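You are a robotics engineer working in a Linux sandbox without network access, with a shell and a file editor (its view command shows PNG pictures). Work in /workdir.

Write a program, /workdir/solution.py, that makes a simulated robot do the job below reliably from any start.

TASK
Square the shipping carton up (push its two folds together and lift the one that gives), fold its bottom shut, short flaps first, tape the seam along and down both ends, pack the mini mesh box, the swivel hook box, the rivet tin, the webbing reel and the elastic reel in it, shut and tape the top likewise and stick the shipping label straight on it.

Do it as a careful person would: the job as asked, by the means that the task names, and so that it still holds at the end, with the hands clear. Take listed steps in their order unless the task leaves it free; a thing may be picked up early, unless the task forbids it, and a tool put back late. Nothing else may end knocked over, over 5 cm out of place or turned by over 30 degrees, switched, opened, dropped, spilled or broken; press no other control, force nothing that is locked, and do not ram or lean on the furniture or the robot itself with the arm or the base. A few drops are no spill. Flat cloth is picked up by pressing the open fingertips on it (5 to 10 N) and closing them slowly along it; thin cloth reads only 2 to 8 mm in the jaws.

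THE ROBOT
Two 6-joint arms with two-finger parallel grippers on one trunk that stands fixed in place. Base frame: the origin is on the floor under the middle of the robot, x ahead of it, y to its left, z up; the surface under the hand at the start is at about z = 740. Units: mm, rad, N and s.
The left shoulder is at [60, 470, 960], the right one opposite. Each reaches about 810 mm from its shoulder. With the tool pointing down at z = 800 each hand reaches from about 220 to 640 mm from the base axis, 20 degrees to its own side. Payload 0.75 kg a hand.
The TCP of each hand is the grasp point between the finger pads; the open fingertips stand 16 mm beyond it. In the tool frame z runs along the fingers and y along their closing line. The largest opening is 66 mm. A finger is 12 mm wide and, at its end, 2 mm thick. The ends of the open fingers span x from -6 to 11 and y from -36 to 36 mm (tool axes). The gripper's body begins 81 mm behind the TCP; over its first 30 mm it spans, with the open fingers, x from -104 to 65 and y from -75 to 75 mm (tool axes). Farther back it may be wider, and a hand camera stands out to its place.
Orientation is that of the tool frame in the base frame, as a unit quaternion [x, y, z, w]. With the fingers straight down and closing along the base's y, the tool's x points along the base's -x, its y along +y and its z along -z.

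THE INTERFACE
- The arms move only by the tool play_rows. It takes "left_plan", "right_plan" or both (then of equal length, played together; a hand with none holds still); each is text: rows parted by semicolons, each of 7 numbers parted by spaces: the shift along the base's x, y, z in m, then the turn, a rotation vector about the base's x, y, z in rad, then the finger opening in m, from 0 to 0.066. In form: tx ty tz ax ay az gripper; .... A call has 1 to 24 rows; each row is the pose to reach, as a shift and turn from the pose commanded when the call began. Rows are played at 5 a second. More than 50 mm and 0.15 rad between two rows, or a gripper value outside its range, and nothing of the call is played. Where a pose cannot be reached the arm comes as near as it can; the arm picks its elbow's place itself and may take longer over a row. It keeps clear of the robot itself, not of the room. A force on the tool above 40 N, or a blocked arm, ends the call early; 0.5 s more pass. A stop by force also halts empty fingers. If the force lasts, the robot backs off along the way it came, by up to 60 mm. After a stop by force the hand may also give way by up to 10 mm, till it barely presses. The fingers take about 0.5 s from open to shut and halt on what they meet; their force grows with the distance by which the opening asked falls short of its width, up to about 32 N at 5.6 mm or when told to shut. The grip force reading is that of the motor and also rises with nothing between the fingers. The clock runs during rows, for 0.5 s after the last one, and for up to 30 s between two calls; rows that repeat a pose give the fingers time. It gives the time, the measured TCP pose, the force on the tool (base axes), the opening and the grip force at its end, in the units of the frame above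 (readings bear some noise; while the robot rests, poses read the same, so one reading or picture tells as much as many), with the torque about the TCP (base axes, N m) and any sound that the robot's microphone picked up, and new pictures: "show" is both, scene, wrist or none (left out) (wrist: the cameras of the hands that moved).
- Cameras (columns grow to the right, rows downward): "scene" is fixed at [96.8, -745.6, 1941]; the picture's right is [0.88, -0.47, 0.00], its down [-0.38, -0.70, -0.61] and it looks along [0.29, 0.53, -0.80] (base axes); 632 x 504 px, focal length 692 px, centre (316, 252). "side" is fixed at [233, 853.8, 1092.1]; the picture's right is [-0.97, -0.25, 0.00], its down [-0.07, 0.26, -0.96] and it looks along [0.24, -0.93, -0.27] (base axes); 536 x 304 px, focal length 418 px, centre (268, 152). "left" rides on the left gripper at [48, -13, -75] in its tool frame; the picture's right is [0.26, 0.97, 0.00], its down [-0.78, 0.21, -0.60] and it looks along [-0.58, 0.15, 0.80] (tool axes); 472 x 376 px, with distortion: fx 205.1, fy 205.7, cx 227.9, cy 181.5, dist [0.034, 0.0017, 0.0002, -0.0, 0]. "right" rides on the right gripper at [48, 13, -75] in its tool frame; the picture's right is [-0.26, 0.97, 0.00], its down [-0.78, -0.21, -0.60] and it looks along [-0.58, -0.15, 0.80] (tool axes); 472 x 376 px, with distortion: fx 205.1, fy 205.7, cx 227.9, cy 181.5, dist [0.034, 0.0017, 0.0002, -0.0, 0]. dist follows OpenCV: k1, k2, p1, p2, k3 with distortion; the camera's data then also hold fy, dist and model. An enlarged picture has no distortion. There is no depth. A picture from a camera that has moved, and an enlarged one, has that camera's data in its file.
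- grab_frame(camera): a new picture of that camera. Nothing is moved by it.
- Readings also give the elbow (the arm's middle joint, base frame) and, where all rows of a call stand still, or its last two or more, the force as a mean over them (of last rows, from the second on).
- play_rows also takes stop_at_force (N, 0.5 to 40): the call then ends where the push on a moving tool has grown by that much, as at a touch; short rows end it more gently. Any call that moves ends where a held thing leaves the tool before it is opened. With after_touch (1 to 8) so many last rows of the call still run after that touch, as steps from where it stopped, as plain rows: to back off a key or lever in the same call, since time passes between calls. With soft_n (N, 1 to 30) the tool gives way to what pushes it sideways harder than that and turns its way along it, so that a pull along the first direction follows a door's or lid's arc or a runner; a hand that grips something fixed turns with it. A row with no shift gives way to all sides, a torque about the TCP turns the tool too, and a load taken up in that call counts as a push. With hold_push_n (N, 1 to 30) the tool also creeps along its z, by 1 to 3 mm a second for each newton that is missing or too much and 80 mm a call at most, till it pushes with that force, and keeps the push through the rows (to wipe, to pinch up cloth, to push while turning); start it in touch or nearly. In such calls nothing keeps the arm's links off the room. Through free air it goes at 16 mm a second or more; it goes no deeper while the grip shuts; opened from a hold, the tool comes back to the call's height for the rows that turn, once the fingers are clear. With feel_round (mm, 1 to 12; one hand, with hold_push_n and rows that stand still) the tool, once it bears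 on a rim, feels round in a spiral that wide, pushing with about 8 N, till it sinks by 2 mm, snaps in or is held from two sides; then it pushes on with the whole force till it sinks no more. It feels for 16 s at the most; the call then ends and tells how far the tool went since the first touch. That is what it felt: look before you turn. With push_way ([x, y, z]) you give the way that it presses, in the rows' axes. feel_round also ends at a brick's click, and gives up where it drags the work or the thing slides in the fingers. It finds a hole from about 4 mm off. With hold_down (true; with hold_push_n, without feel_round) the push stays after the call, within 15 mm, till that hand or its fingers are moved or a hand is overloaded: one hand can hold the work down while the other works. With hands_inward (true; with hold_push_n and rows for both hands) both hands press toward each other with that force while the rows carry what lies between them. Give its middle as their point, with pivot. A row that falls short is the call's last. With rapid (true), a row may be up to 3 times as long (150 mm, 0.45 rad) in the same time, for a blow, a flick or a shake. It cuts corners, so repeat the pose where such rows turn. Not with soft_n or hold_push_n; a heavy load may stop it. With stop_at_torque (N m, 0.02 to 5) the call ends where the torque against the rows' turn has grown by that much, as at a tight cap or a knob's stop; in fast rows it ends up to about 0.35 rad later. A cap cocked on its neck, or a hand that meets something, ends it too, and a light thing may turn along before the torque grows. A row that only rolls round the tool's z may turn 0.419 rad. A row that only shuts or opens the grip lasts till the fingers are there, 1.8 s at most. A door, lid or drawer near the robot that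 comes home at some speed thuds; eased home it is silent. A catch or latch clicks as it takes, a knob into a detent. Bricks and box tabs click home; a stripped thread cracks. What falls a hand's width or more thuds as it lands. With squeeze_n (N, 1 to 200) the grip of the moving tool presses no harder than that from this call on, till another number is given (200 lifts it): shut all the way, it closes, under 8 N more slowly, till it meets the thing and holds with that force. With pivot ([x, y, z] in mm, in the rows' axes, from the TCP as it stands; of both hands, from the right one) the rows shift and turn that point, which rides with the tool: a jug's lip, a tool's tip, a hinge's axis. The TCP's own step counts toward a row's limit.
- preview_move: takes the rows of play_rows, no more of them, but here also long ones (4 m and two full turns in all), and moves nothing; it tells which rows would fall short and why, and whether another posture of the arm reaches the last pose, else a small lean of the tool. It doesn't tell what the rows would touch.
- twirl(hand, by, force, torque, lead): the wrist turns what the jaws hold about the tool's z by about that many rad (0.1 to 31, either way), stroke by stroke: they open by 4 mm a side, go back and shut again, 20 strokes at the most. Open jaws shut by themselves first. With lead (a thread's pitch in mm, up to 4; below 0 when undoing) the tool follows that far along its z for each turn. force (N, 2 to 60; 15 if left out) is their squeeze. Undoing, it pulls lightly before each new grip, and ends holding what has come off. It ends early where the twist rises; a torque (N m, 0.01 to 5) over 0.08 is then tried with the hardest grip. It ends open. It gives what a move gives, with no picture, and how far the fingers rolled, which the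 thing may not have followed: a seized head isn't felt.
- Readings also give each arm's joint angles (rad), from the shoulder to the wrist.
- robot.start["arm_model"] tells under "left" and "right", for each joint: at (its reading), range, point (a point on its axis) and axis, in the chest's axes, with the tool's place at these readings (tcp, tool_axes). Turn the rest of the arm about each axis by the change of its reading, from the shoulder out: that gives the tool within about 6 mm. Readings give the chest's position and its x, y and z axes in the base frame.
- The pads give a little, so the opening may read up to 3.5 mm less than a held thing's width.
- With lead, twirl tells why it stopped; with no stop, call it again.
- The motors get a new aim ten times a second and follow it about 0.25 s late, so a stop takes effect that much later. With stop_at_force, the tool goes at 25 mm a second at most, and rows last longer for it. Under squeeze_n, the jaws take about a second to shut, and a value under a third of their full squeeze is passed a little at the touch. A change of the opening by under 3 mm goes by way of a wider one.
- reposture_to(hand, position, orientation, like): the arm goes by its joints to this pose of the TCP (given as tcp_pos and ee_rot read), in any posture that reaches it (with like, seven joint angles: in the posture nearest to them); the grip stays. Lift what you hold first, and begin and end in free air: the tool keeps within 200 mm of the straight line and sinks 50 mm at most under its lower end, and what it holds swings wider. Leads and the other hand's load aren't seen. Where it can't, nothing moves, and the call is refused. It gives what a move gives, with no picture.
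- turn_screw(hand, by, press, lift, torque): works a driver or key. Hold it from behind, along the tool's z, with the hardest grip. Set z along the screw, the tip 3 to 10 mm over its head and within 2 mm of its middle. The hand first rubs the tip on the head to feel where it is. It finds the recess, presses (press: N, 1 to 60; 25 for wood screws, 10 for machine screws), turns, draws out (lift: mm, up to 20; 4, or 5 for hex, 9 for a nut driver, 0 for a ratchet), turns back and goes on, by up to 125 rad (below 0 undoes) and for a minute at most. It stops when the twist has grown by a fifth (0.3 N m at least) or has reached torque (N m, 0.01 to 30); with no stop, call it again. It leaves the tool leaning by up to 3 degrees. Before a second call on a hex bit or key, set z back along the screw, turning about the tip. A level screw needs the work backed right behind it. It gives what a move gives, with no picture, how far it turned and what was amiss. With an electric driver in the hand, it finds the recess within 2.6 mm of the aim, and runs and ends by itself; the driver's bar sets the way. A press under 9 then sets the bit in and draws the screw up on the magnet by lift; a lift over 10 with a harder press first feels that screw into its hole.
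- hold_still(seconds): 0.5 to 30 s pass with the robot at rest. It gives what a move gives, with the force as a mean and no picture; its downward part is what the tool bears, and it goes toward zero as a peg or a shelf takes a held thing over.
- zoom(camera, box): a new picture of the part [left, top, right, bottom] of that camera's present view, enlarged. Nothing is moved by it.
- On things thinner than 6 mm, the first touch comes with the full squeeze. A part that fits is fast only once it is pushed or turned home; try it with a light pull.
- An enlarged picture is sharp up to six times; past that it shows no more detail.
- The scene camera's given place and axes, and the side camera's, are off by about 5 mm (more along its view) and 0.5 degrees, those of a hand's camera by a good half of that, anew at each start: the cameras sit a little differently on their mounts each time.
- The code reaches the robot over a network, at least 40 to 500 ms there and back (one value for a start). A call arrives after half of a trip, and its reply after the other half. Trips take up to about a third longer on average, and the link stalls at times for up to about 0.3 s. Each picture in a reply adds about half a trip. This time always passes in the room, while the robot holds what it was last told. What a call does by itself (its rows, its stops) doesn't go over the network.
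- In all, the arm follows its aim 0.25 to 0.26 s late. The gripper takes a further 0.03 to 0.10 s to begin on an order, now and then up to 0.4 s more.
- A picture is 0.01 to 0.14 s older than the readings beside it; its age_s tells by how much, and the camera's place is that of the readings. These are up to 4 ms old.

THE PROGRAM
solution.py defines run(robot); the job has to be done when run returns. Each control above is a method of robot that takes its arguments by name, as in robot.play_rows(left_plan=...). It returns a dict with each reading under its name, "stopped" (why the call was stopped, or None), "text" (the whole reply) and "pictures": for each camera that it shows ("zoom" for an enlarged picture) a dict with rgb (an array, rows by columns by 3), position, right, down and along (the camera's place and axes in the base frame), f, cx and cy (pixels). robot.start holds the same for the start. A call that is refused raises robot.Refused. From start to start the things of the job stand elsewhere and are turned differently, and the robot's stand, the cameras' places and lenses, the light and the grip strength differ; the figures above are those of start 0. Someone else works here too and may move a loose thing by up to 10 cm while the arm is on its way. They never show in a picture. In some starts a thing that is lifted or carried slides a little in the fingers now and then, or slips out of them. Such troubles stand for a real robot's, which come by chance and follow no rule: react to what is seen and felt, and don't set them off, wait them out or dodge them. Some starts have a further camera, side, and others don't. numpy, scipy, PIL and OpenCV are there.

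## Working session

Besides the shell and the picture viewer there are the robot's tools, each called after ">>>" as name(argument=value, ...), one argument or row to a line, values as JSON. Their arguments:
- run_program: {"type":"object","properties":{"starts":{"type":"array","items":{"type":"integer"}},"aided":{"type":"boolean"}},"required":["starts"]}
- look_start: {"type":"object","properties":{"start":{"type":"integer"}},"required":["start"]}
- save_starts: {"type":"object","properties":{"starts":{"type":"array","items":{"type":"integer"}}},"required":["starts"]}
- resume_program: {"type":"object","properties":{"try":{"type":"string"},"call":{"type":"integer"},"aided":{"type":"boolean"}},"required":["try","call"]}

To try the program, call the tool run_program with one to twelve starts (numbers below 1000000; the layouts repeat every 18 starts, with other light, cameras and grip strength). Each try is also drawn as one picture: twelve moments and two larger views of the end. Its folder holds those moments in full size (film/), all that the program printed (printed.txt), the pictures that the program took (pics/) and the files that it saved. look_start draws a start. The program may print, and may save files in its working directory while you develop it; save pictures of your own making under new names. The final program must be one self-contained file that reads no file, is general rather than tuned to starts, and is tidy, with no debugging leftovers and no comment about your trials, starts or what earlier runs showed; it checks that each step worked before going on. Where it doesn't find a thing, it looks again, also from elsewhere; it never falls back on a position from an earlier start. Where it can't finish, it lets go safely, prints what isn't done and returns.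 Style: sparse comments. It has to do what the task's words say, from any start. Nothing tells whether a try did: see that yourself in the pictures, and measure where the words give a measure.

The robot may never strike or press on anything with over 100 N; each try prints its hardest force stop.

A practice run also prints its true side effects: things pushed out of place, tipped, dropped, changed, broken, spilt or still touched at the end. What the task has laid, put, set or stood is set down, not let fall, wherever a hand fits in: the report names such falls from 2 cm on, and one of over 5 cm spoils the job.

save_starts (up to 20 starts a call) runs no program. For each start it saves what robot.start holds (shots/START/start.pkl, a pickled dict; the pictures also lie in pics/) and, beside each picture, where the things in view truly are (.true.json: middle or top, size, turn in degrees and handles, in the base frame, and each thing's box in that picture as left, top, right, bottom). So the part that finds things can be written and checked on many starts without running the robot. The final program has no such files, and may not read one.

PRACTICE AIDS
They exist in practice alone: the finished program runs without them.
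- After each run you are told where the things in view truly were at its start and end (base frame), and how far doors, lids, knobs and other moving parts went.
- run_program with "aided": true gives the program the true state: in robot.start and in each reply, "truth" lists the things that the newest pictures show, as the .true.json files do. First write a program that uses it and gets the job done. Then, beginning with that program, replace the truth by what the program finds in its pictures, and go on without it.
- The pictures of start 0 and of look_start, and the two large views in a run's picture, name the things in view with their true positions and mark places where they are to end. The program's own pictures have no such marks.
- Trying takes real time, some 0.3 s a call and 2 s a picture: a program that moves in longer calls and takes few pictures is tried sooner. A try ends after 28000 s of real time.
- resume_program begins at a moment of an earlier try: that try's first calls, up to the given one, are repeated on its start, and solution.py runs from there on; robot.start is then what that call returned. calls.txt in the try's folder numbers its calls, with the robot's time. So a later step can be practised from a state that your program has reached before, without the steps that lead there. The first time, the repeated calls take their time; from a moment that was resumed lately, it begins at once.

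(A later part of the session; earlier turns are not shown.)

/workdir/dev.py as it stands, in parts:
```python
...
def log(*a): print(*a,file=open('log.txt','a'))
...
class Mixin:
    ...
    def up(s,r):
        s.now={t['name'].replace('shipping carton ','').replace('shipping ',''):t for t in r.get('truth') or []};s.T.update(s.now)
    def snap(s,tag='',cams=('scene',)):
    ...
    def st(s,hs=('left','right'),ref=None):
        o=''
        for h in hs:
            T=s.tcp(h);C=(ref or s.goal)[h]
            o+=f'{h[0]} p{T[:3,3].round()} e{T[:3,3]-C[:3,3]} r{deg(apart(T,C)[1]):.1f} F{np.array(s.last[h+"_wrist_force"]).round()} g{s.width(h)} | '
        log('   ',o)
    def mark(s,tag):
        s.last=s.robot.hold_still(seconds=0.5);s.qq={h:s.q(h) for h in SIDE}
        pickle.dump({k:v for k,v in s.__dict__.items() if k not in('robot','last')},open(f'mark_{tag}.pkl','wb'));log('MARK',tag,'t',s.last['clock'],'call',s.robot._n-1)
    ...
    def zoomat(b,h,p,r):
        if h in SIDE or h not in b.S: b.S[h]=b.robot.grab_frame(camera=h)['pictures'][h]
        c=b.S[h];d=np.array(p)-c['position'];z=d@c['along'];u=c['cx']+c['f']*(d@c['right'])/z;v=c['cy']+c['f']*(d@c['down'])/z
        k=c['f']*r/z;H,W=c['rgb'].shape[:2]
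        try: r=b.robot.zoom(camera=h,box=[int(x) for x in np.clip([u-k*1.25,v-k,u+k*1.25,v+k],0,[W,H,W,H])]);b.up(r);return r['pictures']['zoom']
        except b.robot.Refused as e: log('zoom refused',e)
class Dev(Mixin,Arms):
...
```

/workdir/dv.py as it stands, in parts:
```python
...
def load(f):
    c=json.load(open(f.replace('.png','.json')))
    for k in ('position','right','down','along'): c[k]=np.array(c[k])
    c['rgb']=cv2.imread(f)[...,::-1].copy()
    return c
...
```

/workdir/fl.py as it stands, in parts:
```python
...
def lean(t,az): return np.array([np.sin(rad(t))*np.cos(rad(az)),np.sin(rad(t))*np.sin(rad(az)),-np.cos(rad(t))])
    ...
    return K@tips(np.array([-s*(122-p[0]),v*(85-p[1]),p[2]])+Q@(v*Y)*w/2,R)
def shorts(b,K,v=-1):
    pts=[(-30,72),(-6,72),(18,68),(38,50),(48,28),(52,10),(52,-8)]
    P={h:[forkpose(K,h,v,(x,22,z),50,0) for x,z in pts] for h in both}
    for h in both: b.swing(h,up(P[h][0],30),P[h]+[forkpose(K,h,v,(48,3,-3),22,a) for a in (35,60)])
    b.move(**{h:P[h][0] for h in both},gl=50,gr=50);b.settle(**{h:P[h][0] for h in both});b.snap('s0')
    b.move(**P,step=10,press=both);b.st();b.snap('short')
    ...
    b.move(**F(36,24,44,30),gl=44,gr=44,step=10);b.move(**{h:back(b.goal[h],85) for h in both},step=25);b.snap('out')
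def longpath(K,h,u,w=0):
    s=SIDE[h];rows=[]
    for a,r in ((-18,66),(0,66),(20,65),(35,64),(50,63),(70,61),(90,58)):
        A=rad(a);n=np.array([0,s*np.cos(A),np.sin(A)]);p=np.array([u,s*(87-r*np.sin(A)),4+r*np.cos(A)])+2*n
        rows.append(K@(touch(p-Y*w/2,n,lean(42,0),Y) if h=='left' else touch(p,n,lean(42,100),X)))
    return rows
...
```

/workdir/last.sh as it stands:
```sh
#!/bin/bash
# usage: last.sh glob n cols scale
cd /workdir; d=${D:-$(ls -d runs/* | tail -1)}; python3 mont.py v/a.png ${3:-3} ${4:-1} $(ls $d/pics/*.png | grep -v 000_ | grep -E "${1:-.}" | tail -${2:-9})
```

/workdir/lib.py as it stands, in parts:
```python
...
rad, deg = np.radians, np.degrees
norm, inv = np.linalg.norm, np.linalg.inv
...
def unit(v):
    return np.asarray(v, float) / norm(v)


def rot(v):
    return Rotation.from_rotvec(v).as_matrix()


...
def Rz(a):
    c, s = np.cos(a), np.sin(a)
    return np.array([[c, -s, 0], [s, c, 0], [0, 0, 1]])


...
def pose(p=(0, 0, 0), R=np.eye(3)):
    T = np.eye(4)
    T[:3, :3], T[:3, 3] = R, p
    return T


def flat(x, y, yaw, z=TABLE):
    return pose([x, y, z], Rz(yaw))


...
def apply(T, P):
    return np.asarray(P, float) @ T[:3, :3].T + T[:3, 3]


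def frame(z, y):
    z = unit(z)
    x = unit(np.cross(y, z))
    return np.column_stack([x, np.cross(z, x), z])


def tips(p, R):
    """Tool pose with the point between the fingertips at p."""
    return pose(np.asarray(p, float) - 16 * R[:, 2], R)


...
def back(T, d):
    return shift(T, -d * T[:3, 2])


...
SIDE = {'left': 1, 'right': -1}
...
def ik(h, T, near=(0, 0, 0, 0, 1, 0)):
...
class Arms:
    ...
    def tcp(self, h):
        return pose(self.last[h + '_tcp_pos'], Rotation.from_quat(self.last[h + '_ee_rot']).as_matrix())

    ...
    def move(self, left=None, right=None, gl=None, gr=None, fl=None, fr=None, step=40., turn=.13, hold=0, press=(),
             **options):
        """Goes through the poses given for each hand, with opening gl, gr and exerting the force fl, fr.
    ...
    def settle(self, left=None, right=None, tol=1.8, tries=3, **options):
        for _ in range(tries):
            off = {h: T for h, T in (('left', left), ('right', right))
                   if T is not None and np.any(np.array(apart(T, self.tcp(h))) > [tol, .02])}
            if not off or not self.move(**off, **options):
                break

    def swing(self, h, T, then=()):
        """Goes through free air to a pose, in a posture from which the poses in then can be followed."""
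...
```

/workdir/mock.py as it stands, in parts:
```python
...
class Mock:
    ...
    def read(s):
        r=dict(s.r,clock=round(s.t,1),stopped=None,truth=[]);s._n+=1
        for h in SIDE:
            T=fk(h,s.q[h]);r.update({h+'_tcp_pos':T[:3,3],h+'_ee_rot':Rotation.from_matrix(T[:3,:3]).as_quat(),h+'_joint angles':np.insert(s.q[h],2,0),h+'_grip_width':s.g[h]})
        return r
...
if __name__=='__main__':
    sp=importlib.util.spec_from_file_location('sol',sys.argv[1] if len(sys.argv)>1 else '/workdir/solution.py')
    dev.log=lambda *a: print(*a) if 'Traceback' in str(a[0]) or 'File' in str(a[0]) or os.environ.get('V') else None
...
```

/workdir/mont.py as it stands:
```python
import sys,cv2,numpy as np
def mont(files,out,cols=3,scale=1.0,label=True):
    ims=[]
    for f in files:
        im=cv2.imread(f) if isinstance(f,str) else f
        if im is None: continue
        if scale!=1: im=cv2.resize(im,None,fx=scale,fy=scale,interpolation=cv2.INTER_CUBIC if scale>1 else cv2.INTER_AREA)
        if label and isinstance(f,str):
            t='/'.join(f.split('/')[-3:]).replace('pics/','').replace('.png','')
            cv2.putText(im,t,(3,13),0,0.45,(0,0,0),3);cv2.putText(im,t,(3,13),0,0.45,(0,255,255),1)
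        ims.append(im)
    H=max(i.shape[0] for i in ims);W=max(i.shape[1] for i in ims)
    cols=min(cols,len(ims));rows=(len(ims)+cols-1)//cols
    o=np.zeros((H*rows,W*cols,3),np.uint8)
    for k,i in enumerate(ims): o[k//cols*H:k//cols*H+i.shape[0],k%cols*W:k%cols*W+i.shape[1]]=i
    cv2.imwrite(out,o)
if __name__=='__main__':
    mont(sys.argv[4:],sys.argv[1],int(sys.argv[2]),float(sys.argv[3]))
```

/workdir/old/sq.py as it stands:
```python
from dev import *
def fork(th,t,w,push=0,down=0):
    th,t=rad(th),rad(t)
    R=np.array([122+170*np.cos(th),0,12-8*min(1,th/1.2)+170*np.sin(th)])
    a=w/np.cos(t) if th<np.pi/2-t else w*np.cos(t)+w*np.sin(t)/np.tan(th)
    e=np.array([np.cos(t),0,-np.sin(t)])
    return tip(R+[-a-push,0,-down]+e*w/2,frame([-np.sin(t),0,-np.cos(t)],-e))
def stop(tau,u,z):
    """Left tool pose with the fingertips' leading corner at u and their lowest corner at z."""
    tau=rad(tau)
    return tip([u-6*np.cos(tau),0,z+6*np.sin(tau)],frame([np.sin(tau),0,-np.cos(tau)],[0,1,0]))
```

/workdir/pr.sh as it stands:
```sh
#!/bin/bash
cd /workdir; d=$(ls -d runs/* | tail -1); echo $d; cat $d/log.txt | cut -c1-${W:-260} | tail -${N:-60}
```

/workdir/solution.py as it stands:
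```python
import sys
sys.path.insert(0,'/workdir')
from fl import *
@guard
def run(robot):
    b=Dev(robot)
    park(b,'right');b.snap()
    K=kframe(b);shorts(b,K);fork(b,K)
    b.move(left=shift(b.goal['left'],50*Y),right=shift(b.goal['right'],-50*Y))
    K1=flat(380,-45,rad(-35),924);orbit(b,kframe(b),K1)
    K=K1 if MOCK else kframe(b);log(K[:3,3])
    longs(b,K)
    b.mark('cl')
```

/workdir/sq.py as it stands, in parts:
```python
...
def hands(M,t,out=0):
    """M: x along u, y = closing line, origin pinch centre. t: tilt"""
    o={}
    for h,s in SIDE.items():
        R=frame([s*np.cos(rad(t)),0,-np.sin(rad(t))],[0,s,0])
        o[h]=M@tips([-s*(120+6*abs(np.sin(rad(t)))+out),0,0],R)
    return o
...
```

View /workdir/v/a.png

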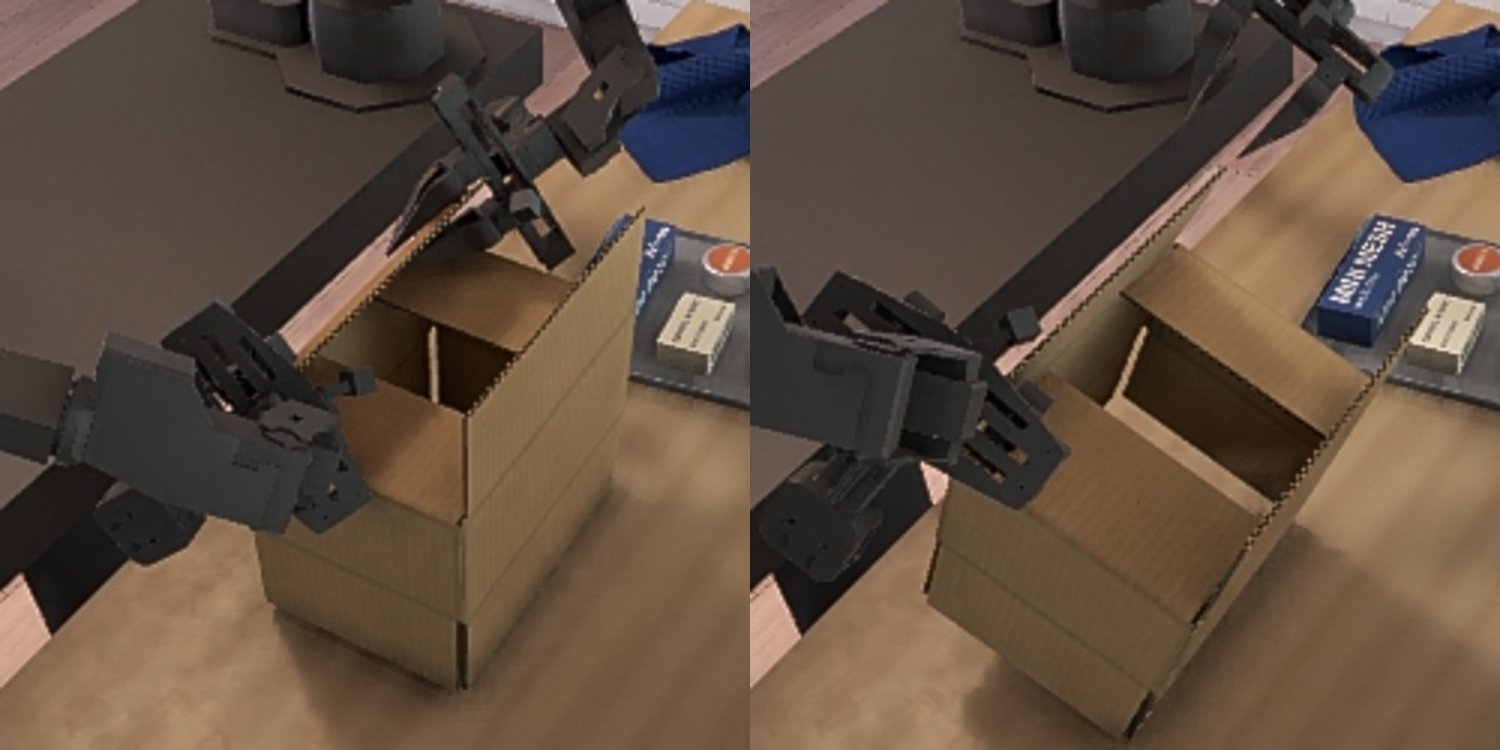

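```bash
cd /workdir
python3 - <<'E'
s=open('/workdir/fl.py').read()
a=s.index('def shorts');c=s.index('def longpath')
s=s[:a]+'''def straddle(K,h,p,rho,lam=50,w=64):
    """inner fingertip at p=(from the end wall, from the long flap, height); left hand at the far flap"""
    s=SIDE[h];K=K@pose(R=Rz(0 if s>0 else np.pi));R=frame(lean(lam,0),-Y)@Rz(rad(-rho))
    return K@tips(np.array([p[0]-122,85-p[1],p[2]])-R[:,1]*w/2,R)
def shorts(b,K):
    pts=[(-30,72),(-6,72),(18,68),(38,50),(52,28),(58,10),(58,-8)]
    P={h:[straddle(K,h,(x,32,z),0) for x,z in pts] for h in both}
    for h in both: b.swing(h,up(P[h][0],30),P[h]+[straddle(K,h,(58,70,-8),65)])
    b.move(**{h:P[h][0] for h in both},gl=64,gr=64);b.settle(**{h:P[h][0] for h in both});b.snap('s0')
    b.move(**P,step=10,press=both);b.st();b.snap('short')
def fork(b,K):
    F=lambda y,z,a:{h:straddle(K,h,(58,y,z),a) for h in both}
    for y,z,a in ((28,-6,45),(40,-6,58),(55,-4,62),(70,0,62)):
        b.move(**F(y,z,a),step=6,turn=.1,press=both);b.st();b.snap(y)
    b.zoomat('scene',K[:3,3],200)
    b.move(**F(55,10,0),step=10);b.move(**{h:back(b.goal[h],105) for h in both},step=25);b.snap('out')
'''+s[c:]
open('/workdir/fl.py','w').write(s)
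s=open('/workdir/solution.py').read()
s=s[:s.index("    b.move(left=shift")]+"    b.mark('fk')\n"
open('/workdir/solution.py','w').write(s)
E
cat > t.py <<'E'
from fl import *
K=flat(420,0,rad(-90),924)
for h in both:
  for r in (0,62):
    T=straddle(K,h,(58,32,-8),r);print(h,apply(inv(K)@T,[[0,32,16],[0,-32,16],[48,0,-75]]).round().tolist(),deg(ik(h,T)).round())
E
python3 t.py; python3 mock.py
```

```text
left [[-64.0, 53.0, -8.0], [-64.0, 117.0, -8.0], [-103.0, 85.0, 87.0]] [28. 37. 75. 55. 55. 90.]
left [[-64.0, 53.0, -8.0], [-100.0, 83.0, -51.0], [-137.0, 110.0, 46.0]] [ 27.  34.  84.  60.  52. 145.]
right [[64.0, -53.0, -8.0], [64.0, -117.0, -8.0], [103.0, -85.0, 87.0]] [ 41.  13. 114.  71.  38.  77.]
right [[64.0, -53.0, -8.0], [100.0, -83.0, -51.0], [137.0, -110.0, 46.0]] [ 37.  16. 115.  74.  39.   8.]
t 75 calls 23
```

```bash
cd /workdir; sed -i 's/@Rz(rad(-rho))/@Rz(rad(rho))/' fl.py; python3 t.py; python3 mock.py
```

```text
left [[-64.0, 53.0, -8.0], [-64.0, 117.0, -8.0], [-103.0, 85.0, 87.0]] [28. 37. 75. 55. 55. 90.]
left [[-64.0, 53.0, -8.0], [-28.0, 83.0, 35.0], [-101.0, 26.0, 89.0]] [31. 34. 75. 54. 54. 32.]
right [[64.0, -53.0, -8.0], [64.0, -117.0, -8.0], [103.0, -85.0, 87.0]] [ 41.  13. 114.  71.  38.  77.]
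right [[64.0, -53.0, -8.0], [28.0, -83.0, 35.0], [101.0, -26.0, 89.0]] [ 42.  15. 107.  64.  40. 148.]
t 75 calls 23
```

>>> resume_program(
  try="runs/038_start13",
  call=55,
  aided=true,
)

```text
start 13: the program ran to its end; ended at 102 s after 23 calls; force stops 0; side effects: none; picture: runs/047_start13/film.png
truly, at the start (base frame, mm): shipping carton middle [465.0, 38.0, 742.0], turned -100.0 degrees; mini mesh box middle [406.0, 343.0, 762.0], turned 97.0 degrees; shipping carton inside top [421.0, 46.0, 828.0], turned -100.0 degrees; swivel hook box middle [496.0, 309.0, 757.0], turned 97.0 degrees; rivet tin middle [484.0, 410.0, 756.0], turned 97.0 degrees; webbing reel middle [583.0, 314.0, 759.0], turned 97.0 degrees; elastic reel middle [571.0, 413.0, 765.0], turned 97.0 degrees; shipping label middle [672.0, -316.0, 815.0], turned -122.0 degrees; picking tray middle [496.0, 354.0, 746.0], turned 97.0 degrees; shipping carton back bottom flap middle [342.0, -112.0, 752.0], turned to 0.0 degrees (shut 90.0, open 0.0); shipping carton front bottom flap middle [373.0, 55.0, 742.0], turned to 0.0 degrees (shut 90.0, open 0.0); shipping carton back wall middle [435.0, -129.0, 752.0], turned to 178.0 degrees (shut 90.0, open 0.0); shipping carton left bottom flap middle [383.0, 89.0, 749.0], turned to 0.0 degrees (shut 90.0, open 0.0); shipping carton left wall middle [471.0, 73.0, 749.0], turned to 2.0 degrees (shut 90.0, open 0.0); shipping carton left top flap middle [560.0, 57.0, 749.0], turned to 0.0 degrees (shut 90.0, open 0.0); shipping carton back top flap middle [527.0, -146.0, 752.0], turned to 0.0 degrees (shut 90.0, open 0.0)
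truly, at the end (base frame, mm): shipping carton middle [337.0, 42.0, 876.0], turned -60.0 degrees; mini mesh box middle [406.0, 343.0, 762.0], turned 97.0 degrees; shipping carton inside top [412.0, 86.0, 921.0], turned -60.0 degrees; swivel hook box middle [496.0, 309.0, 757.0], turned 97.0 degrees; rivet tin middle [484.0, 410.0, 756.0], turned 97.0 degrees; webbing reel middle [583.0, 314.0, 759.0], turned 97.0 degrees; elastic reel middle [571.0, 413.0, 765.0], turned 97.0 degrees; shipping label middle [672.0, -316.0, 815.0], turned -122.0 degrees; shipping carton left bottom flap middle [364.0, 145.0, 966.0], turned to 1.4 degrees (shut 90.0, open 0.0); shipping carton back bottom flap middle [511.0, 40.0, 970.0], turned to -0.8 degrees (shut 90.0, open 0.0); shipping carton right bottom flap middle [484.0, -64.0, 966.0], turned to 1.3 degrees (shut 90.0, open 0.0); shipping carton left wall middle [364.0, 146.0, 876.0], turned to 58.2 degrees (shut 90.0, open 0.0); shipping carton back wall middle [511.0, 39.0, 876.0], turned to 121.8 degrees (shut 90.0, open 0.0); shipping carton front bottom flap middle [337.0, 42.0, 970.0], turned to -1.0 degrees (shut 90.0, open 0.0); shipping carton right wall middle [485.0, -65.0, 876.0], turned to 58.2 degrees (shut 90.0, open 0.0); shipping carton left top flap middle [364.0, 146.0, 787.0], turned to 0.0 degrees (shut 90.0, open 0.0)
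truly, parts that move: shipping carton back bottom flap turns from 90 (shut) to 0 (open) degrees: 0 at the start, -0.8 to 0 on the way, -0.8 at the end; shipping carton front bottom flap turns from 90 (shut) to 0 (open) degrees: 0 at the start, -1.1 to 0.1 on the way, -1 at the end; shipping carton back wall turns from 90 (shut) to 0 (open) degrees: 178 at the start, 87.9 to 178 on the way, 121.8 at the end; shipping carton left bottom flap turns from 90 (shut) to 0 (open) degrees: 0 at the start, 0 to 1.6 on the way, 1.4 at the end; shipping carton left wall turns from 90 (shut) to 0 (open) degrees: 2 at the start, 2 to 92.1 on the way, 58.2 at the end; shipping carton left top flap turns from 90 (shut) to 0 (open) degrees: 0 at the start, 0 to 0 on the way, 0 at the end; shipping carton back top flap turns from 90 (shut) to 0 (open) degrees: 0 at the start, 0 to 0 on the way, 0 at the end; shipping carton right bottom flap turns from 90 (shut) to 0 (open) degrees: -0 at the start, -0 to 1.4 on the way, 1.3 at the end
```

```bash
cd /workdir; ./pr.sh; ./last.sh 'scene|zoom' 6 3 0.8
```

```text
runs/047_start13
resumed
[] t=77.3 carton[332  -1 876]y-89.0t90 LW=92 RW=92 
[s0] t=86.2 BW=88 carton[332  -1 876]y-89.0t90 LW=92 RW=92 
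    l p[505.  86. 927.] e[2.1 5.5 0.6] r0.8 F[2. 1. 4.] g63.7 | r p[335. -76. 926.] e[-0.6 -1.  -0.8] r0.1 F[-1.  1.  3.] g63.9 | 
[short] t=90.2 BW=138 carton[364  68 876]y-91.0t90 LBF=2 LW=42 RW=42 
    l p[500.  69. 946.] e[2.  3.3 0.8] r0.3 F[-1.  1. -3.] g64.2 | r p[340. -61. 943.] e[-0.2 -0.5 -2.5] r1.1 F[-4. -5. -0.] g64.0 | 
[28] t=92.5 BW=140 carton[362  64 876]y-88.0t90 LW=40 RW=40 
    l p[483.  70. 947.] e[ 2.9  7.1 -2.2] r0.5 F[ 9. -4. -1.] g64.2 | r p[357. -57. 946.] e[-1.5 -0.4 -2.7] r1.2 F[-7. -4.  0.] g63.6 | 
[40] t=93.9 BW=144 carton[364  63 876]y-83.0t90 LW=36 RW=36 
    l p[467.  68. 952.] e[ 3.7  5.7 -0.2] r0.6 F[ 9. -4. -1.] g64.2 | r p[374. -58. 949.] e[-0.8 -2.5 -2.8] r1.4 F[-5. -4. -0.] g64.0 | 
[55] t=95.2 BW=148 carton[353  54 876]y-70.0t90 LW=32 RW=32 
    l p[451.  67. 955.] e[ 3.2  5.7 -0.5] r0.5 F[ 8. -4. -1.] g64.2 | r p[390. -57. 953.] e[ 0.3 -1.8 -3.3] r1.4 F[-7. -4. -1.] g64.0 | 
[70] t=96.5 BW=151 carton[346  44 876]y-58.0t90 LW=29 RW=29 
[out] t=100.7 BW=122 carton[337  42 876]y-60.0t90 LW=58 RW=58 
MARK fk t 101.9 call 23
```

View /workdir/v/a.png

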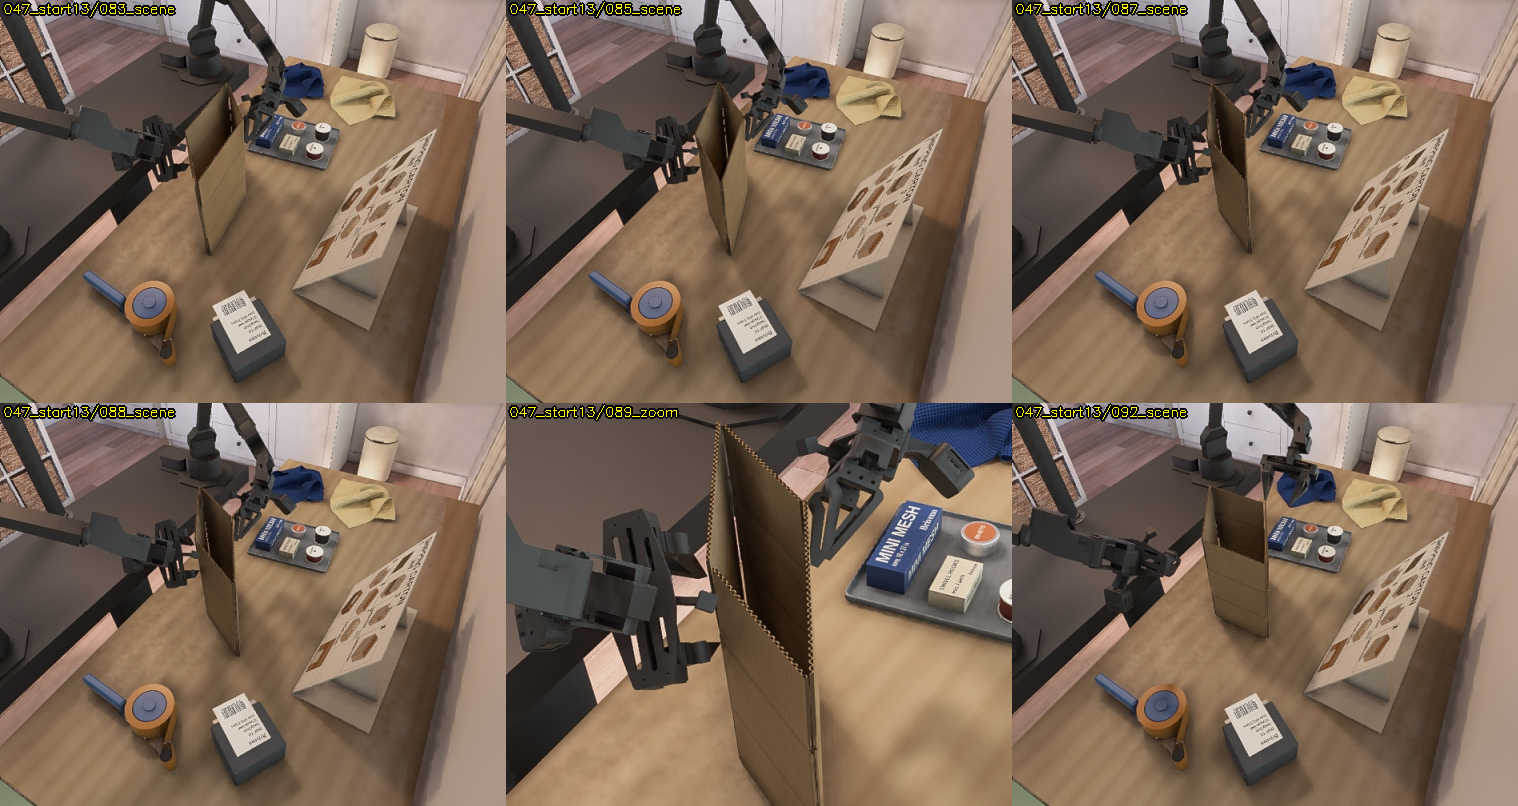

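```bash
cd /workdir; python3 - <<'E'
s=open('/workdir/fl.py').read()
a=s.index('def shorts');c=s.index('def fork(')
s=s[:a]+'''def shorts(b,K):
    pts=[(-30,72),(-6,72),(18,68),(38,50),(48,28),(50,10),(50,-8)]
    P={h:[straddle(K,h,(x,117,z),0) for x,z in pts] for h in both}
    for h in both: b.swing(h,up(P[h][0],30),P[h]+[straddle(K,h,(58,70,-8),65)])
    b.move(**{h:P[h][0] for h in both},gl=64,gr=64);b.settle(**{h:P[h][0] for h in both});b.snap('s0')
    b.move(**P,step=10,press=both);b.st();b.snap('short')
    b.move(**{h:[straddle(K,h,p,0) for p in ((30,117,40),(-20,117,75),(-20,32,75),(45,32,62))] for h in both},step=25);b.snap('over')
    b.move(**{h:straddle(K,h,(58,32,-8),0) for h in both},step=10,press=both);b.st();b.snap('in')
'''+s[c:]
open('/workdir/fl.py','w').write(s)
E
python3 mock.py
```

```text
t 82 calls 28
```

>>> resume_program(
  try="runs/038_start13",
  call=55,
  aided=true,
)

```text
start 13: the program ran to its end; ended at 108 s after 27 calls; force stops 0; side effects: none; picture: runs/048_start13/film.png
truly, at the start (base frame, mm): shipping carton middle [465.0, 38.0, 742.0], turned -100.0 degrees; mini mesh box middle [406.0, 343.0, 762.0], turned 97.0 degrees; shipping carton inside top [421.0, 46.0, 828.0], turned -100.0 degrees; swivel hook box middle [496.0, 309.0, 757.0], turned 97.0 degrees; rivet tin middle [484.0, 410.0, 756.0], turned 97.0 degrees; webbing reel middle [583.0, 314.0, 759.0], turned 97.0 degrees; elastic reel middle [571.0, 413.0, 765.0], turned 97.0 degrees; shipping label middle [672.0, -316.0, 815.0], turned -122.0 degrees; picking tray middle [496.0, 354.0, 746.0], turned 97.0 degrees; shipping carton back bottom flap middle [342.0, -112.0, 752.0], turned to 0.0 degrees (shut 90.0, open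 0.0); shipping carton front bottom flap middle [373.0, 55.0, 742.0], turned to 0.0 degrees (shut 90.0, open 0.0); shipping carton back wall middle [435.0, -129.0, 752.0], turned to 178.0 degrees (shut 90.0, open 0.0); shipping carton left bottom flap middle [383.0, 89.0, 749.0], turned to 0.0 degrees (shut 90.0, open 0.0); shipping carton left wall middle [471.0, 73.0, 749.0], turned to 2.0 degrees (shut 90.0, open 0.0); shipping carton left top flap middle [560.0, 57.0, 749.0], turned to 0.0 degrees (shut 90.0, open 0.0); shipping carton back top flap middle [527.0, -146.0, 752.0], turned to 0.0 degrees (shut 90.0, open 0.0)
truly, at the end (base frame, mm): shipping carton middle [342.0, 3.0, 876.0], turned -76.0 degrees; mini mesh box middle [406.0, 343.0, 762.0], turned 97.0 degrees; shipping carton inside top [426.0, 25.0, 921.0], turned -76.0 degrees; swivel hook box middle [496.0, 309.0, 757.0], turned 97.0 degrees; rivet tin middle [484.0, 410.0, 756.0], turned 97.0 degrees; webbing reel middle [583.0, 314.0, 759.0], turned 97.0 degrees; elastic reel middle [571.0, 413.0, 765.0], turned 97.0 degrees; shipping label middle [672.0, -316.0, 815.0], turned -122.0 degrees; shipping carton left bottom flap middle [404.0, 108.0, 951.0], turned to 49.7 degrees (shut 90.0, open 0.0); shipping carton back bottom flap middle [510.0, 41.0, 970.0], turned to 1.3 degrees (shut 90.0, open 0.0); shipping carton right bottom flap middle [448.0, -59.0, 944.0], turned to 61.2 degrees (shut 90.0, open 0.0); shipping carton front bottom flap middle [342.0, 3.0, 970.0], turned to 0.6 degrees (shut 90.0, open 0.0); shipping carton left wall middle [396.0, 140.0, 876.0], turned to 88.3 degrees (shut 90.0, open 0.0); shipping carton right wall middle [457.0, -96.0, 876.0], turned to 88.3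 degrees (shut 90.0, open 0.0); shipping carton back wall middle [511.0, 42.0, 876.0], turned to 91.7 degrees (shut 90.0, open 0.0); shipping carton left top flap middle [396.0, 140.0, 787.0], turned to 0.0 degrees (shut 90.0, open 0.0)
truly, parts that move: shipping carton back bottom flap turns from 90 (shut) to 0 (open) degrees: 0 at the start, 0 to 13.4 on the way, 1.3 at the end; shipping carton front bottom flap turns from 90 (shut) to 0 (open) degrees: 0 at the start, 0 to 14.4 on the way, 0.6 at the end; shipping carton back wall turns from 90 (shut) to 0 (open) degrees: 178 at the start, 87.9 to 178 on the way, 91.7 at the end; shipping carton left bottom flap turns from 90 (shut) to 0 (open) degrees: 0 at the start, 0 to 92.6 on the way, 49.7 at the end; shipping carton left wall turns from 90 (shut) to 0 (open) degrees: 2 at the start, 2 to 92.1 on the way, 88.3 at the end; shipping carton left top flap turns from 90 (shut) to 0 (open) degrees: 0 at the start, 0 to 0 on the way, 0 at the end; shipping carton back top flap turns from 90 (shut) to 0 (open) degrees: 0 at the start, 0 to 0.5 on the way, 0.5 at the end; shipping carton right bottom flap turns from 90 (shut) to 0 (open) degrees: -0 at the start, -0 to 105.7 on the way, 61.2 at the end
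```

```bash
cd /workdir; ./pr.sh; ./last.sh 'scene|zoom' 6 3 0.8
```

```text
runs/048_start13
resumed
[] t=77.3 carton[332  -1 876]y-89.0t90 LW=92 RW=92 
[s0] t=85.8 BW=88 carton[332  -1 876]y-89.0t90 LW=92 RW=92 
    l p[416.  86. 932.] e[-1.  -1.7  5.7] r1.2 F[ 1. -1.  6.] g63.8 | r p[418. -79. 930.] e[-2.4  2.1  3.3] r0.7 F[1. 2. 7.] g64.1 | 
[short] t=89.8 BW=88 carton[332   0 876]y-89.0t90 LBF=93 LW=92 RBF=106 RW=92 
[over] t=93.0 BW=88 carton[334   0 876]y-89.0t90 LBF=46 LW=92 RBF=53 RW=92 
    l p[502.  84. 930.] e[-0.3  3.3  4.2] r0.9 F[1. 0. 6.] g63.8 | r p[340. -74. 941.] e[ 4.6  0.7 14.5] r1.9 F[ 0. -2. 14.] g63.8 | 
[in] t=95.4 BW=88 carton[334   0 876]y-89.0t90 FBF=2 LBF=91 LW=92 RBF=90 RW=92 
    l p[497.  68. 953.] e[-0.6  1.4  7.1] r1.0 F[ 1. -0. -2.] g64.0 | r p[341. -61. 948.] e[ 0.9 -1.2  2.4] r1.5 F[-6. -6.  1.] g63.8 | 
[28] t=97.8 BW=92 carton[338  13 877]y-89.0t90 FBF=4 LBF=88 LW=88 RBF=104 RW=88 
    l p[491.  75. 955.] e[10.7 11.8  6.3] r3.4 F[12. -4.  1.] g63.9 | r p[355. -56. 953.] e[-3.   0.7  3.5] r2.3 F[-5. -5.  3.] g63.3 | 
[40] t=99.3 BBF=9 BW=92 carton[342  16 877]y-87.0t90 FBF=12 FTF=2 LBF=88 LW=88 RBF=104 RW=88 
    l p[488.  87. 956.] e[24.9 25.1  4.5] r4.8 F[14.  0. -2.] g63.7 | r p[369. -54. 953.] e[-6.1  2.3  0.7] r1.7 F[-11.  -8.   1.] g63.1 | 
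[55] t=100.6 BBF=13 BW=92 carton[345  16 876]y-82.0t90 FBF=13 FTF=4 LBF=88 LW=88 RBF=105 RW=88 
    l p[484.  98. 959.] e[36.  36.   2.9] r6.7 F[15.  2. -3.] g64.2 | r p[375. -49. 953.] e[-14.6   7.   -2.8] r2.7 F[-14.  -9.   2.] g63.1 | 
[70] t=102.5 BBF=13 BW=92 carton[347  19 877]y-79.0t89 FBF=14 FTF=2 LBF=88 LW=88 RBF=105 RW=88 
[out] t=106.7 BW=92 carton[342   3 876]y-76.0t90 LBF=50 LW=88 RBF=61 RW=88 
MARK fk t 107.8 call 27
```

View /workdir/v/a.png

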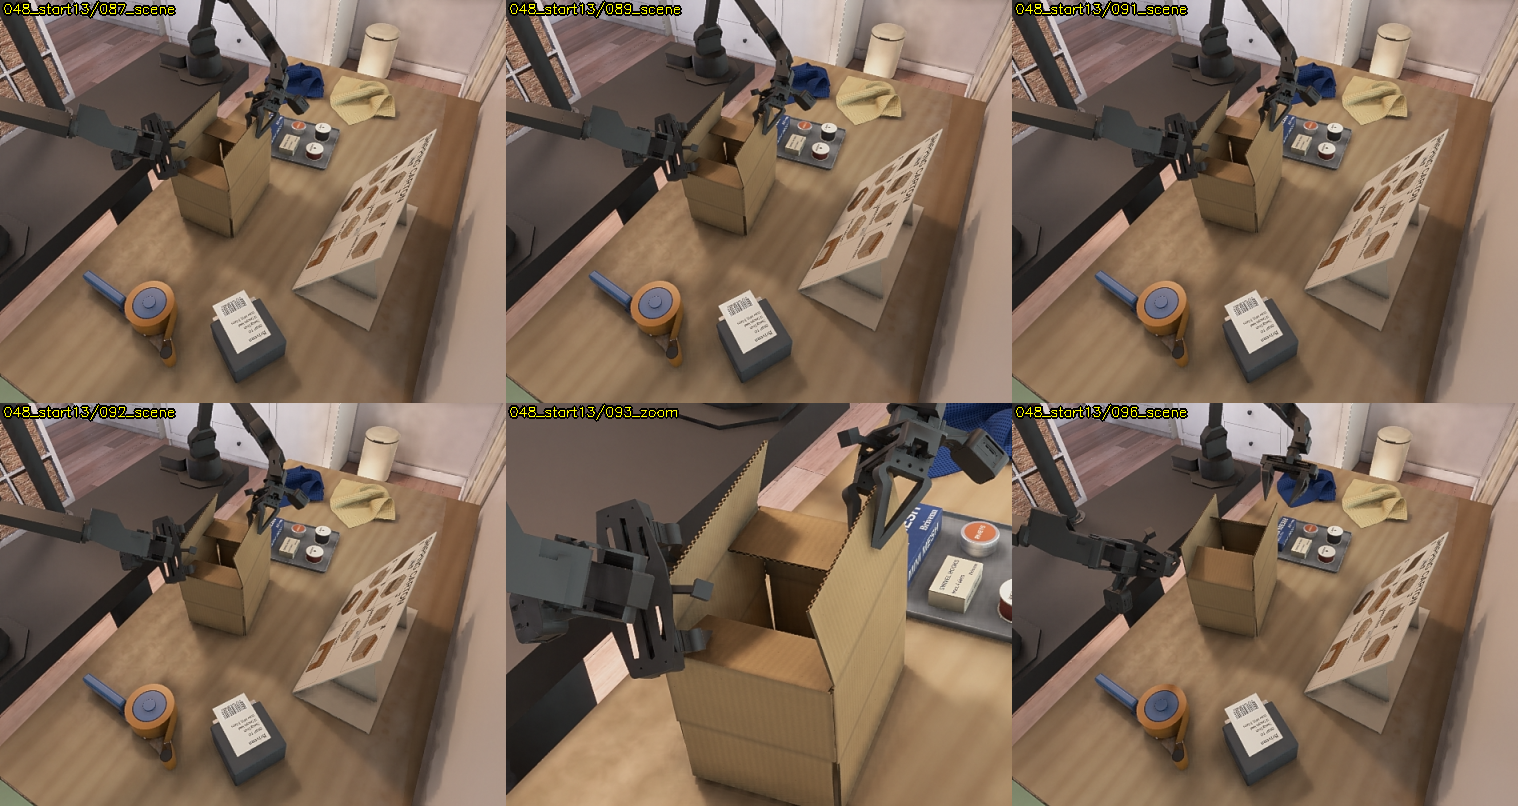

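```bash
cd /workdir
cat > hand.py <<'E'
from lib import *
def finger(s,w):
    P=[]
    for d in np.arange(0,98,3.):
        x1=6+.55*min(d,60);t=2+.3*min(d,75)
        for x in np.linspace(-6,x1,8): P+=[(x,s*w/2,16-d),(x,s*(w/2+t*(1-.5*(x+6)/(x1+6))),16-d)]
    return np.array(P)
def box(x,y,z,s=6):
    import itertools
    return np.array(list(itertools.product(*[np.linspace(a,b,2+int((b-a)/s)) for a,b in (x,y,z)])))
def rest(h): return np.vstack([box((-22,22),(-75,75),(-105,-81)),box((-104,-60),(-22,22),(-135,-81)),box((38,60),np.array([-10,10])-13*SIDE[h],(-88,-66))])
E
cat > t.py <<'E'
from fl import *
from hand import *
def T(p,rho,psi,lam,w=64):
    R=rot(X*rad(psi))@frame(lean(lam,0),-Y)@Rz(rad(rho))
    return tips(np.array([p[0]-122,85-p[1],p[2]])-R[:,1]*w/2,R)
def polar(P):
    y,z=87-P[:,1],P[:,2]-4;r=np.hypot(y,z);m=(r<86)&(abs(P[:,0])<121)
    return deg(np.arctan2(y,z))[m],r[m],P[m,0]
for lam,psi,rho in ((50,0,62),(50,20,62),(50,25,45),(45,30,35),(40,25,50),(50,30,60),(58,15,70)):
    print('lam',lam,'psi',psi,'rho',rho)
    for y in (20,35,50,65,80):
        A=T((58,y,-6),rho,psi,lam);o,i,b=[apply(A,P) for P in (finger(-1,64),finger(1,64),rest('left'))]
        a,r,s=polar(o);a=a+deg(2/r);k=a.argmax();ai,ri,_=polar(i);ab,rb,_=polar(b)
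        allp=np.vstack([i,b]);e=allp[(abs(allp[:,0]+122)<5)&(abs(allp[:,1])<87)][:,2].min()
        print('   y %d phi %.0f r %.0f s %.0f | inner gap %.0f body gap %.0f | end wall %.0f | min y %.0f'%(y,a[k],r[k],s[k],(ri*np.sin(rad(ai-a[k]))).min(),(rb*np.sin(rad(ab-a[k]))).min() if len(ab) else 99,e-2,allp[(allp[:,0]>-122)&(allp[:,2]<90)][:,1].min()))
E
python3 t.py
```

```text
lam 50 psi 0 rho 62
   y 20 phi 18 r 84 s -58 | inner gap 6 body gap -47 | end wall 12 | min y 25
   y 35 phi 27 r 84 s -55 | inner gap 13 body gap -45 | end wall 12 | min y 10
   y 50 phi 40 r 45 s -26 | inner gap 14 body gap -52 | end wall 12 | min y -5
   y 65 phi 52 r 55 s -26 | inner gap 11 body gap -51 | end wall 12 | min y -20
   y 80 phi 60 r 67 s -26 | inner gap 9 body gap -43 | end wall 12 | min y -35
lam 50 psi 20 rho 62
   y 20 phi 36 r 84 s -53 | inner gap 6 body gap -38 | end wall 10 | min y -8
   y 35 phi 43 r 85 s -47 | inner gap 12 body gap 99 | end wall 10 | min y -23
   y 50 phi 49 r 84 s -40 | inner gap 15 body gap 99 | end wall 10 | min y -38
   y 65 phi 57 r 72 s -26 | inner gap 14 body gap 99 | end wall 10 | min y -53
   y 80 phi 62 r 85 s -26 | inner gap 28 body gap 99 | end wall 10 | min y -68
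lam 50 psi 25 rho 45
   y 20 phi 28 r 83 s -57 | inner gap 18 body gap -22 | end wall 9 | min y 2
   y 35 phi 35 r 85 s -54 | inner gap 25 body gap 99 | end wall 9 | min y -13
   y 50 phi 42 r 85 s -49 | inner gap 29 body gap 99 | end wall 9 | min y -28
   y 65 phi 50 r 62 s -32 | inner gap 30 body gap 99 | end wall 9 | min y -43
   y 80 phi 57 r 74 s -32 | inner gap 41 body gap 99 | end wall 9 | min y -58
lam 45 psi 30 rho 35
   y 20 phi 25 r 85 s -54 | inner gap 20 body gap -3 | end wall 12 | min y -6
   y 35 phi 33 r 85 s -52 | inner gap 31 body gap 99 | end wall 12 | min y -21
   y 50 phi 40 r 85 s -49 | inner gap 35 body gap 99 | end wall 12 | min y -36
   y 65 phi 47 r 85 s -45 | inner gap 39 body gap 99 | end wall 12 | min y -51
   y 80 phi 55 r 67 s -35 | inner gap 46 body gap 99 | end wall 12 | min y -66
lam 40 psi 25 rho 50
   y 20 phi 32 r 85 s -42 | inner gap 11 body gap -28 | end wall 19 | min y -5
   y 35 phi 39 r 84 s -39 | inner gap 15 body gap 99 | end wall 19 | min y -20
   y 50 phi 46 r 85 s -36 | inner gap 18 body gap 99 | end wall 19 | min y -35
   y 65 phi 55 r 60 s -23 | inner gap 22 body gap 99 | end wall 19 | min y -50
   y 80 phi 62 r 73 s -23 | inner gap 33 body gap 99 | end wall 19 | min y -65
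lam 50 psi 30 rho 60
   y 20 phi 43 r 85 s -51 | inner gap 8 body gap -24 | end wall 8 | min y -21
   y 35 phi 48 r 84 s -44 | inner gap 14 body gap 99 | end wall 8 | min y -36
   y 50 phi 54 r 84 s -37 | inner gap 17 body gap 99 | end wall 8 | min y -51
   y 65 phi 59 r 84 s -30 | inner gap 20 body gap 99 | end wall 8 | min y -66
   y 80 phi 61 r 85 s -29 | inner gap 36 body gap 99 | end wall 8 | min y -81
lam 58 psi 15 rho 70
   y 20 phi 37 r 86 s -65 | inner gap 6 body gap 99 | end wall 4 | min y -3
   y 35 phi 44 r 85 s -56 | inner gap 13 body gap 99 | end wall 4 | min y -18
   y 50 phi 50 r 85 s -47 | inner gap 18 body gap 99 | end wall 4 | min y -33
   y 65 phi 57 r 79 s -31 | inner gap 20 body gap 99 | end wall 4 | min y -48
   y 80 phi 60 r 86 s -32 | inner gap 27 body gap 99 | end wall 4 | min y -63
```

```bash
cd /workdir; cat > solution.py <<'E'
import sys
sys.path.insert(0,'/workdir')
from fl import *
@guard
def run(robot):
    b=Dev(robot)
    c=robot.start['pictures']['scene'];p=np.array([450,-200,1000.]);v=unit(p-c['position']);log(c['position'])
    z=unit(np.cross(v,np.cross([.3,1,-.2],v)))
    for y,g in ((np.cross(z,v),40),(v,0),(np.cross(v,z),66)):
        T=pose(p,frame(z,y));b.swing('right',T);b.move(right=T,gr=g,hold=2)
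        Z_=b.zoomat('scene',apply(b.tcp('right'),[0,0,-60]),115);pickle.dump((Z_,b.tcp('right')),open(f'z{g}.pkl','wb'))
E
FRESH=1 python3 mock.py 2>&1 | tail -5
```

```text
  reposture right [-0.7 -0.2  1.4  2.5 -0.6 -3.1]
  reposture right [-0.  -0.   0.  -0.  -0.   4.7]
t 16 calls 11
```

>>> run_program(
  starts=[13],
  aided=true,
)

```text
start 13: the program ran to its end; ended at 15 s after 10 calls; force stops 0; side effects: none; picture: runs/049_start13/film.png
truly, at the start (base frame, mm): shipping carton middle [465.0, 38.0, 742.0], turned -100.0 degrees; mini mesh box middle [406.0, 343.0, 762.0], turned 97.0 degrees; shipping carton inside top [421.0, 46.0, 828.0], turned -100.0 degrees; swivel hook box middle [496.0, 309.0, 757.0], turned 97.0 degrees; rivet tin middle [484.0, 410.0, 756.0], turned 97.0 degrees; webbing reel middle [583.0, 314.0, 759.0], turned 97.0 degrees; elastic reel middle [571.0, 413.0, 765.0], turned 97.0 degrees; shipping label middle [672.0, -316.0, 815.0], turned -122.0 degrees; picking tray middle [496.0, 354.0, 746.0], turned 97.0 degrees; shipping carton back bottom flap middle [342.0, -112.0, 752.0], turned to 0.0 degrees (shut 90.0, open 0.0); shipping carton front bottom flap middle [373.0, 55.0, 742.0], turned to 0.0 degrees (shut 90.0, open 0.0); shipping carton back wall middle [435.0, -129.0, 752.0], turned to 178.0 degrees (shut 90.0, open 0.0); shipping carton left bottom flap middle [383.0, 89.0, 749.0], turned to 0.0 degrees (shut 90.0, open 0.0); shipping carton left wall middle [471.0, 73.0, 749.0], turned to 2.0 degrees (shut 90.0, open 0.0); shipping carton left top flap middle [560.0, 57.0, 749.0], turned to 0.0 degrees (shut 90.0, open 0.0); shipping carton back top flap middle [527.0, -146.0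, 752.0], turned to 0.0 degrees (shut 90.0, open 0.0)
truly, at the end (base frame, mm): shipping carton middle [465.0, 38.0, 742.0], turned -100.0 degrees; mini mesh box middle [406.0, 343.0, 762.0], turned 97.0 degrees; shipping carton inside top [421.0, 46.0, 828.0], turned -100.0 degrees; swivel hook box middle [496.0, 309.0, 757.0], turned 97.0 degrees; rivet tin middle [484.0, 410.0, 756.0], turned 97.0 degrees; webbing reel middle [583.0, 314.0, 759.0], turned 97.0 degrees; elastic reel middle [571.0, 413.0, 765.0], turned 97.0 degrees; shipping label middle [672.0, -316.0, 815.0], turned -122.0 degrees; picking tray middle [496.0, 354.0, 746.0], turned 97.0 degrees; shipping carton back wall middle [435.0, -129.0, 752.0], turned to 178.0 degrees (shut 90.0, open 0.0); shipping carton back top flap middle [527.0, -146.0, 752.0], turned to 0.0 degrees (shut 90.0, open 0.0); shipping carton right top flap middle [517.0, -179.0, 745.0], turned to -0.0 degrees (shut 90.0, open 0.0); shipping carton right bottom flap middle [340.0, -147.0, 745.0], turned to -0.0 degrees (shut 90.0, open 0.0); shipping carton back bottom flap middle [342.0, -112.0, 752.0], turned to 0.0 degrees (shut 90.0, open 0.0); blue tape gun middle [433.0, -377.0, 769.0], turned -5.0 degrees; shipping carton front top flap middle [557.0, 22.0, 742.0], turned to 0.0 degrees (shut 90.0, open 0.0)
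truly, parts that move: shipping carton back bottom flap turns from 90 (shut) to 0 (open) degrees: 0 at the start, 0 to 0 on the way, 0 at the end; shipping carton front bottom flap turns from 90 (shut) to 0 (open) degrees: 0 at the start, 0 to 0 on the way, 0 at the end; shipping carton back wall turns from 90 (shut) to 0 (open) degrees: 178 at the start, 178 to 178 on the way, 178 at the end; shipping carton left bottom flap turns from 90 (shut) to 0 (open) degrees: 0 at the start, 0 to 0 on the way, 0 at the end; shipping carton left wall turns from 90 (shut) to 0 (open) degrees: 2 at the start, 2 to 2 on the way, 2 at the end; shipping carton left top flap turns from 90 (shut) to 0 (open) degrees: 0 at the start, 0 to 0 on the way, 0 at the end; shipping carton back top flap turns from 90 (shut) to 0 (open) degrees: 0 at the start, 0 to 0 on the way, 0 at the end; shipping carton right top flap turns from 90 (shut) to 0 (open) degrees: -0 at the start, -0 to -0 on the way, -0 at the end
```

```bash
cd /workdir; ./pr.sh; cat > t.py <<'E'
from lib import *
import pickle,glob
o=[]
for g,ax in ((40,1),(0,0)):
    c,T=pickle.load(open(sorted(glob.glob(f'runs/*/z{g}.pkl'))[-1],'rb'))
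    a,z=np.meshgrid(np.arange(-120,100,.3),np.arange(-150,40,.3));P=np.zeros(a.shape+(3,));P[...,ax]=a;P[...,2]=z
    d=apply(T,P)-c['position'];w=d@c['along']
    im=cv2.remap(np.array(c['rgb'])[...,::-1].copy(),(c['cx']+c['f']*(d@c['right'])/w).astype('f4'),(c['cy']+c['f']*(d@c['down'])/w).astype('f4'),cv2.INTER_LINEAR)
    im=(255*(im/255.)**.55).astype('u1')
    for k in range(-120,100,20): cv2.line(im,(int((k+120)/.3),0),(int((k+120)/.3),999),(0,0,255) if k==0 else (200,120,0),1)
    for k in range(-140,40,20): cv2.line(im,(0,int((k+150)/.3)),(999,int((k+150)/.3)),(0,0,255) if k==0 else (200,120,0),1)
    o.append(im)
cv2.imwrite('v/a.png',np.hstack(o))
E
python3 t.py
```

```text
runs/049_start13
[ 856.1 -582.3 1538.9]
```

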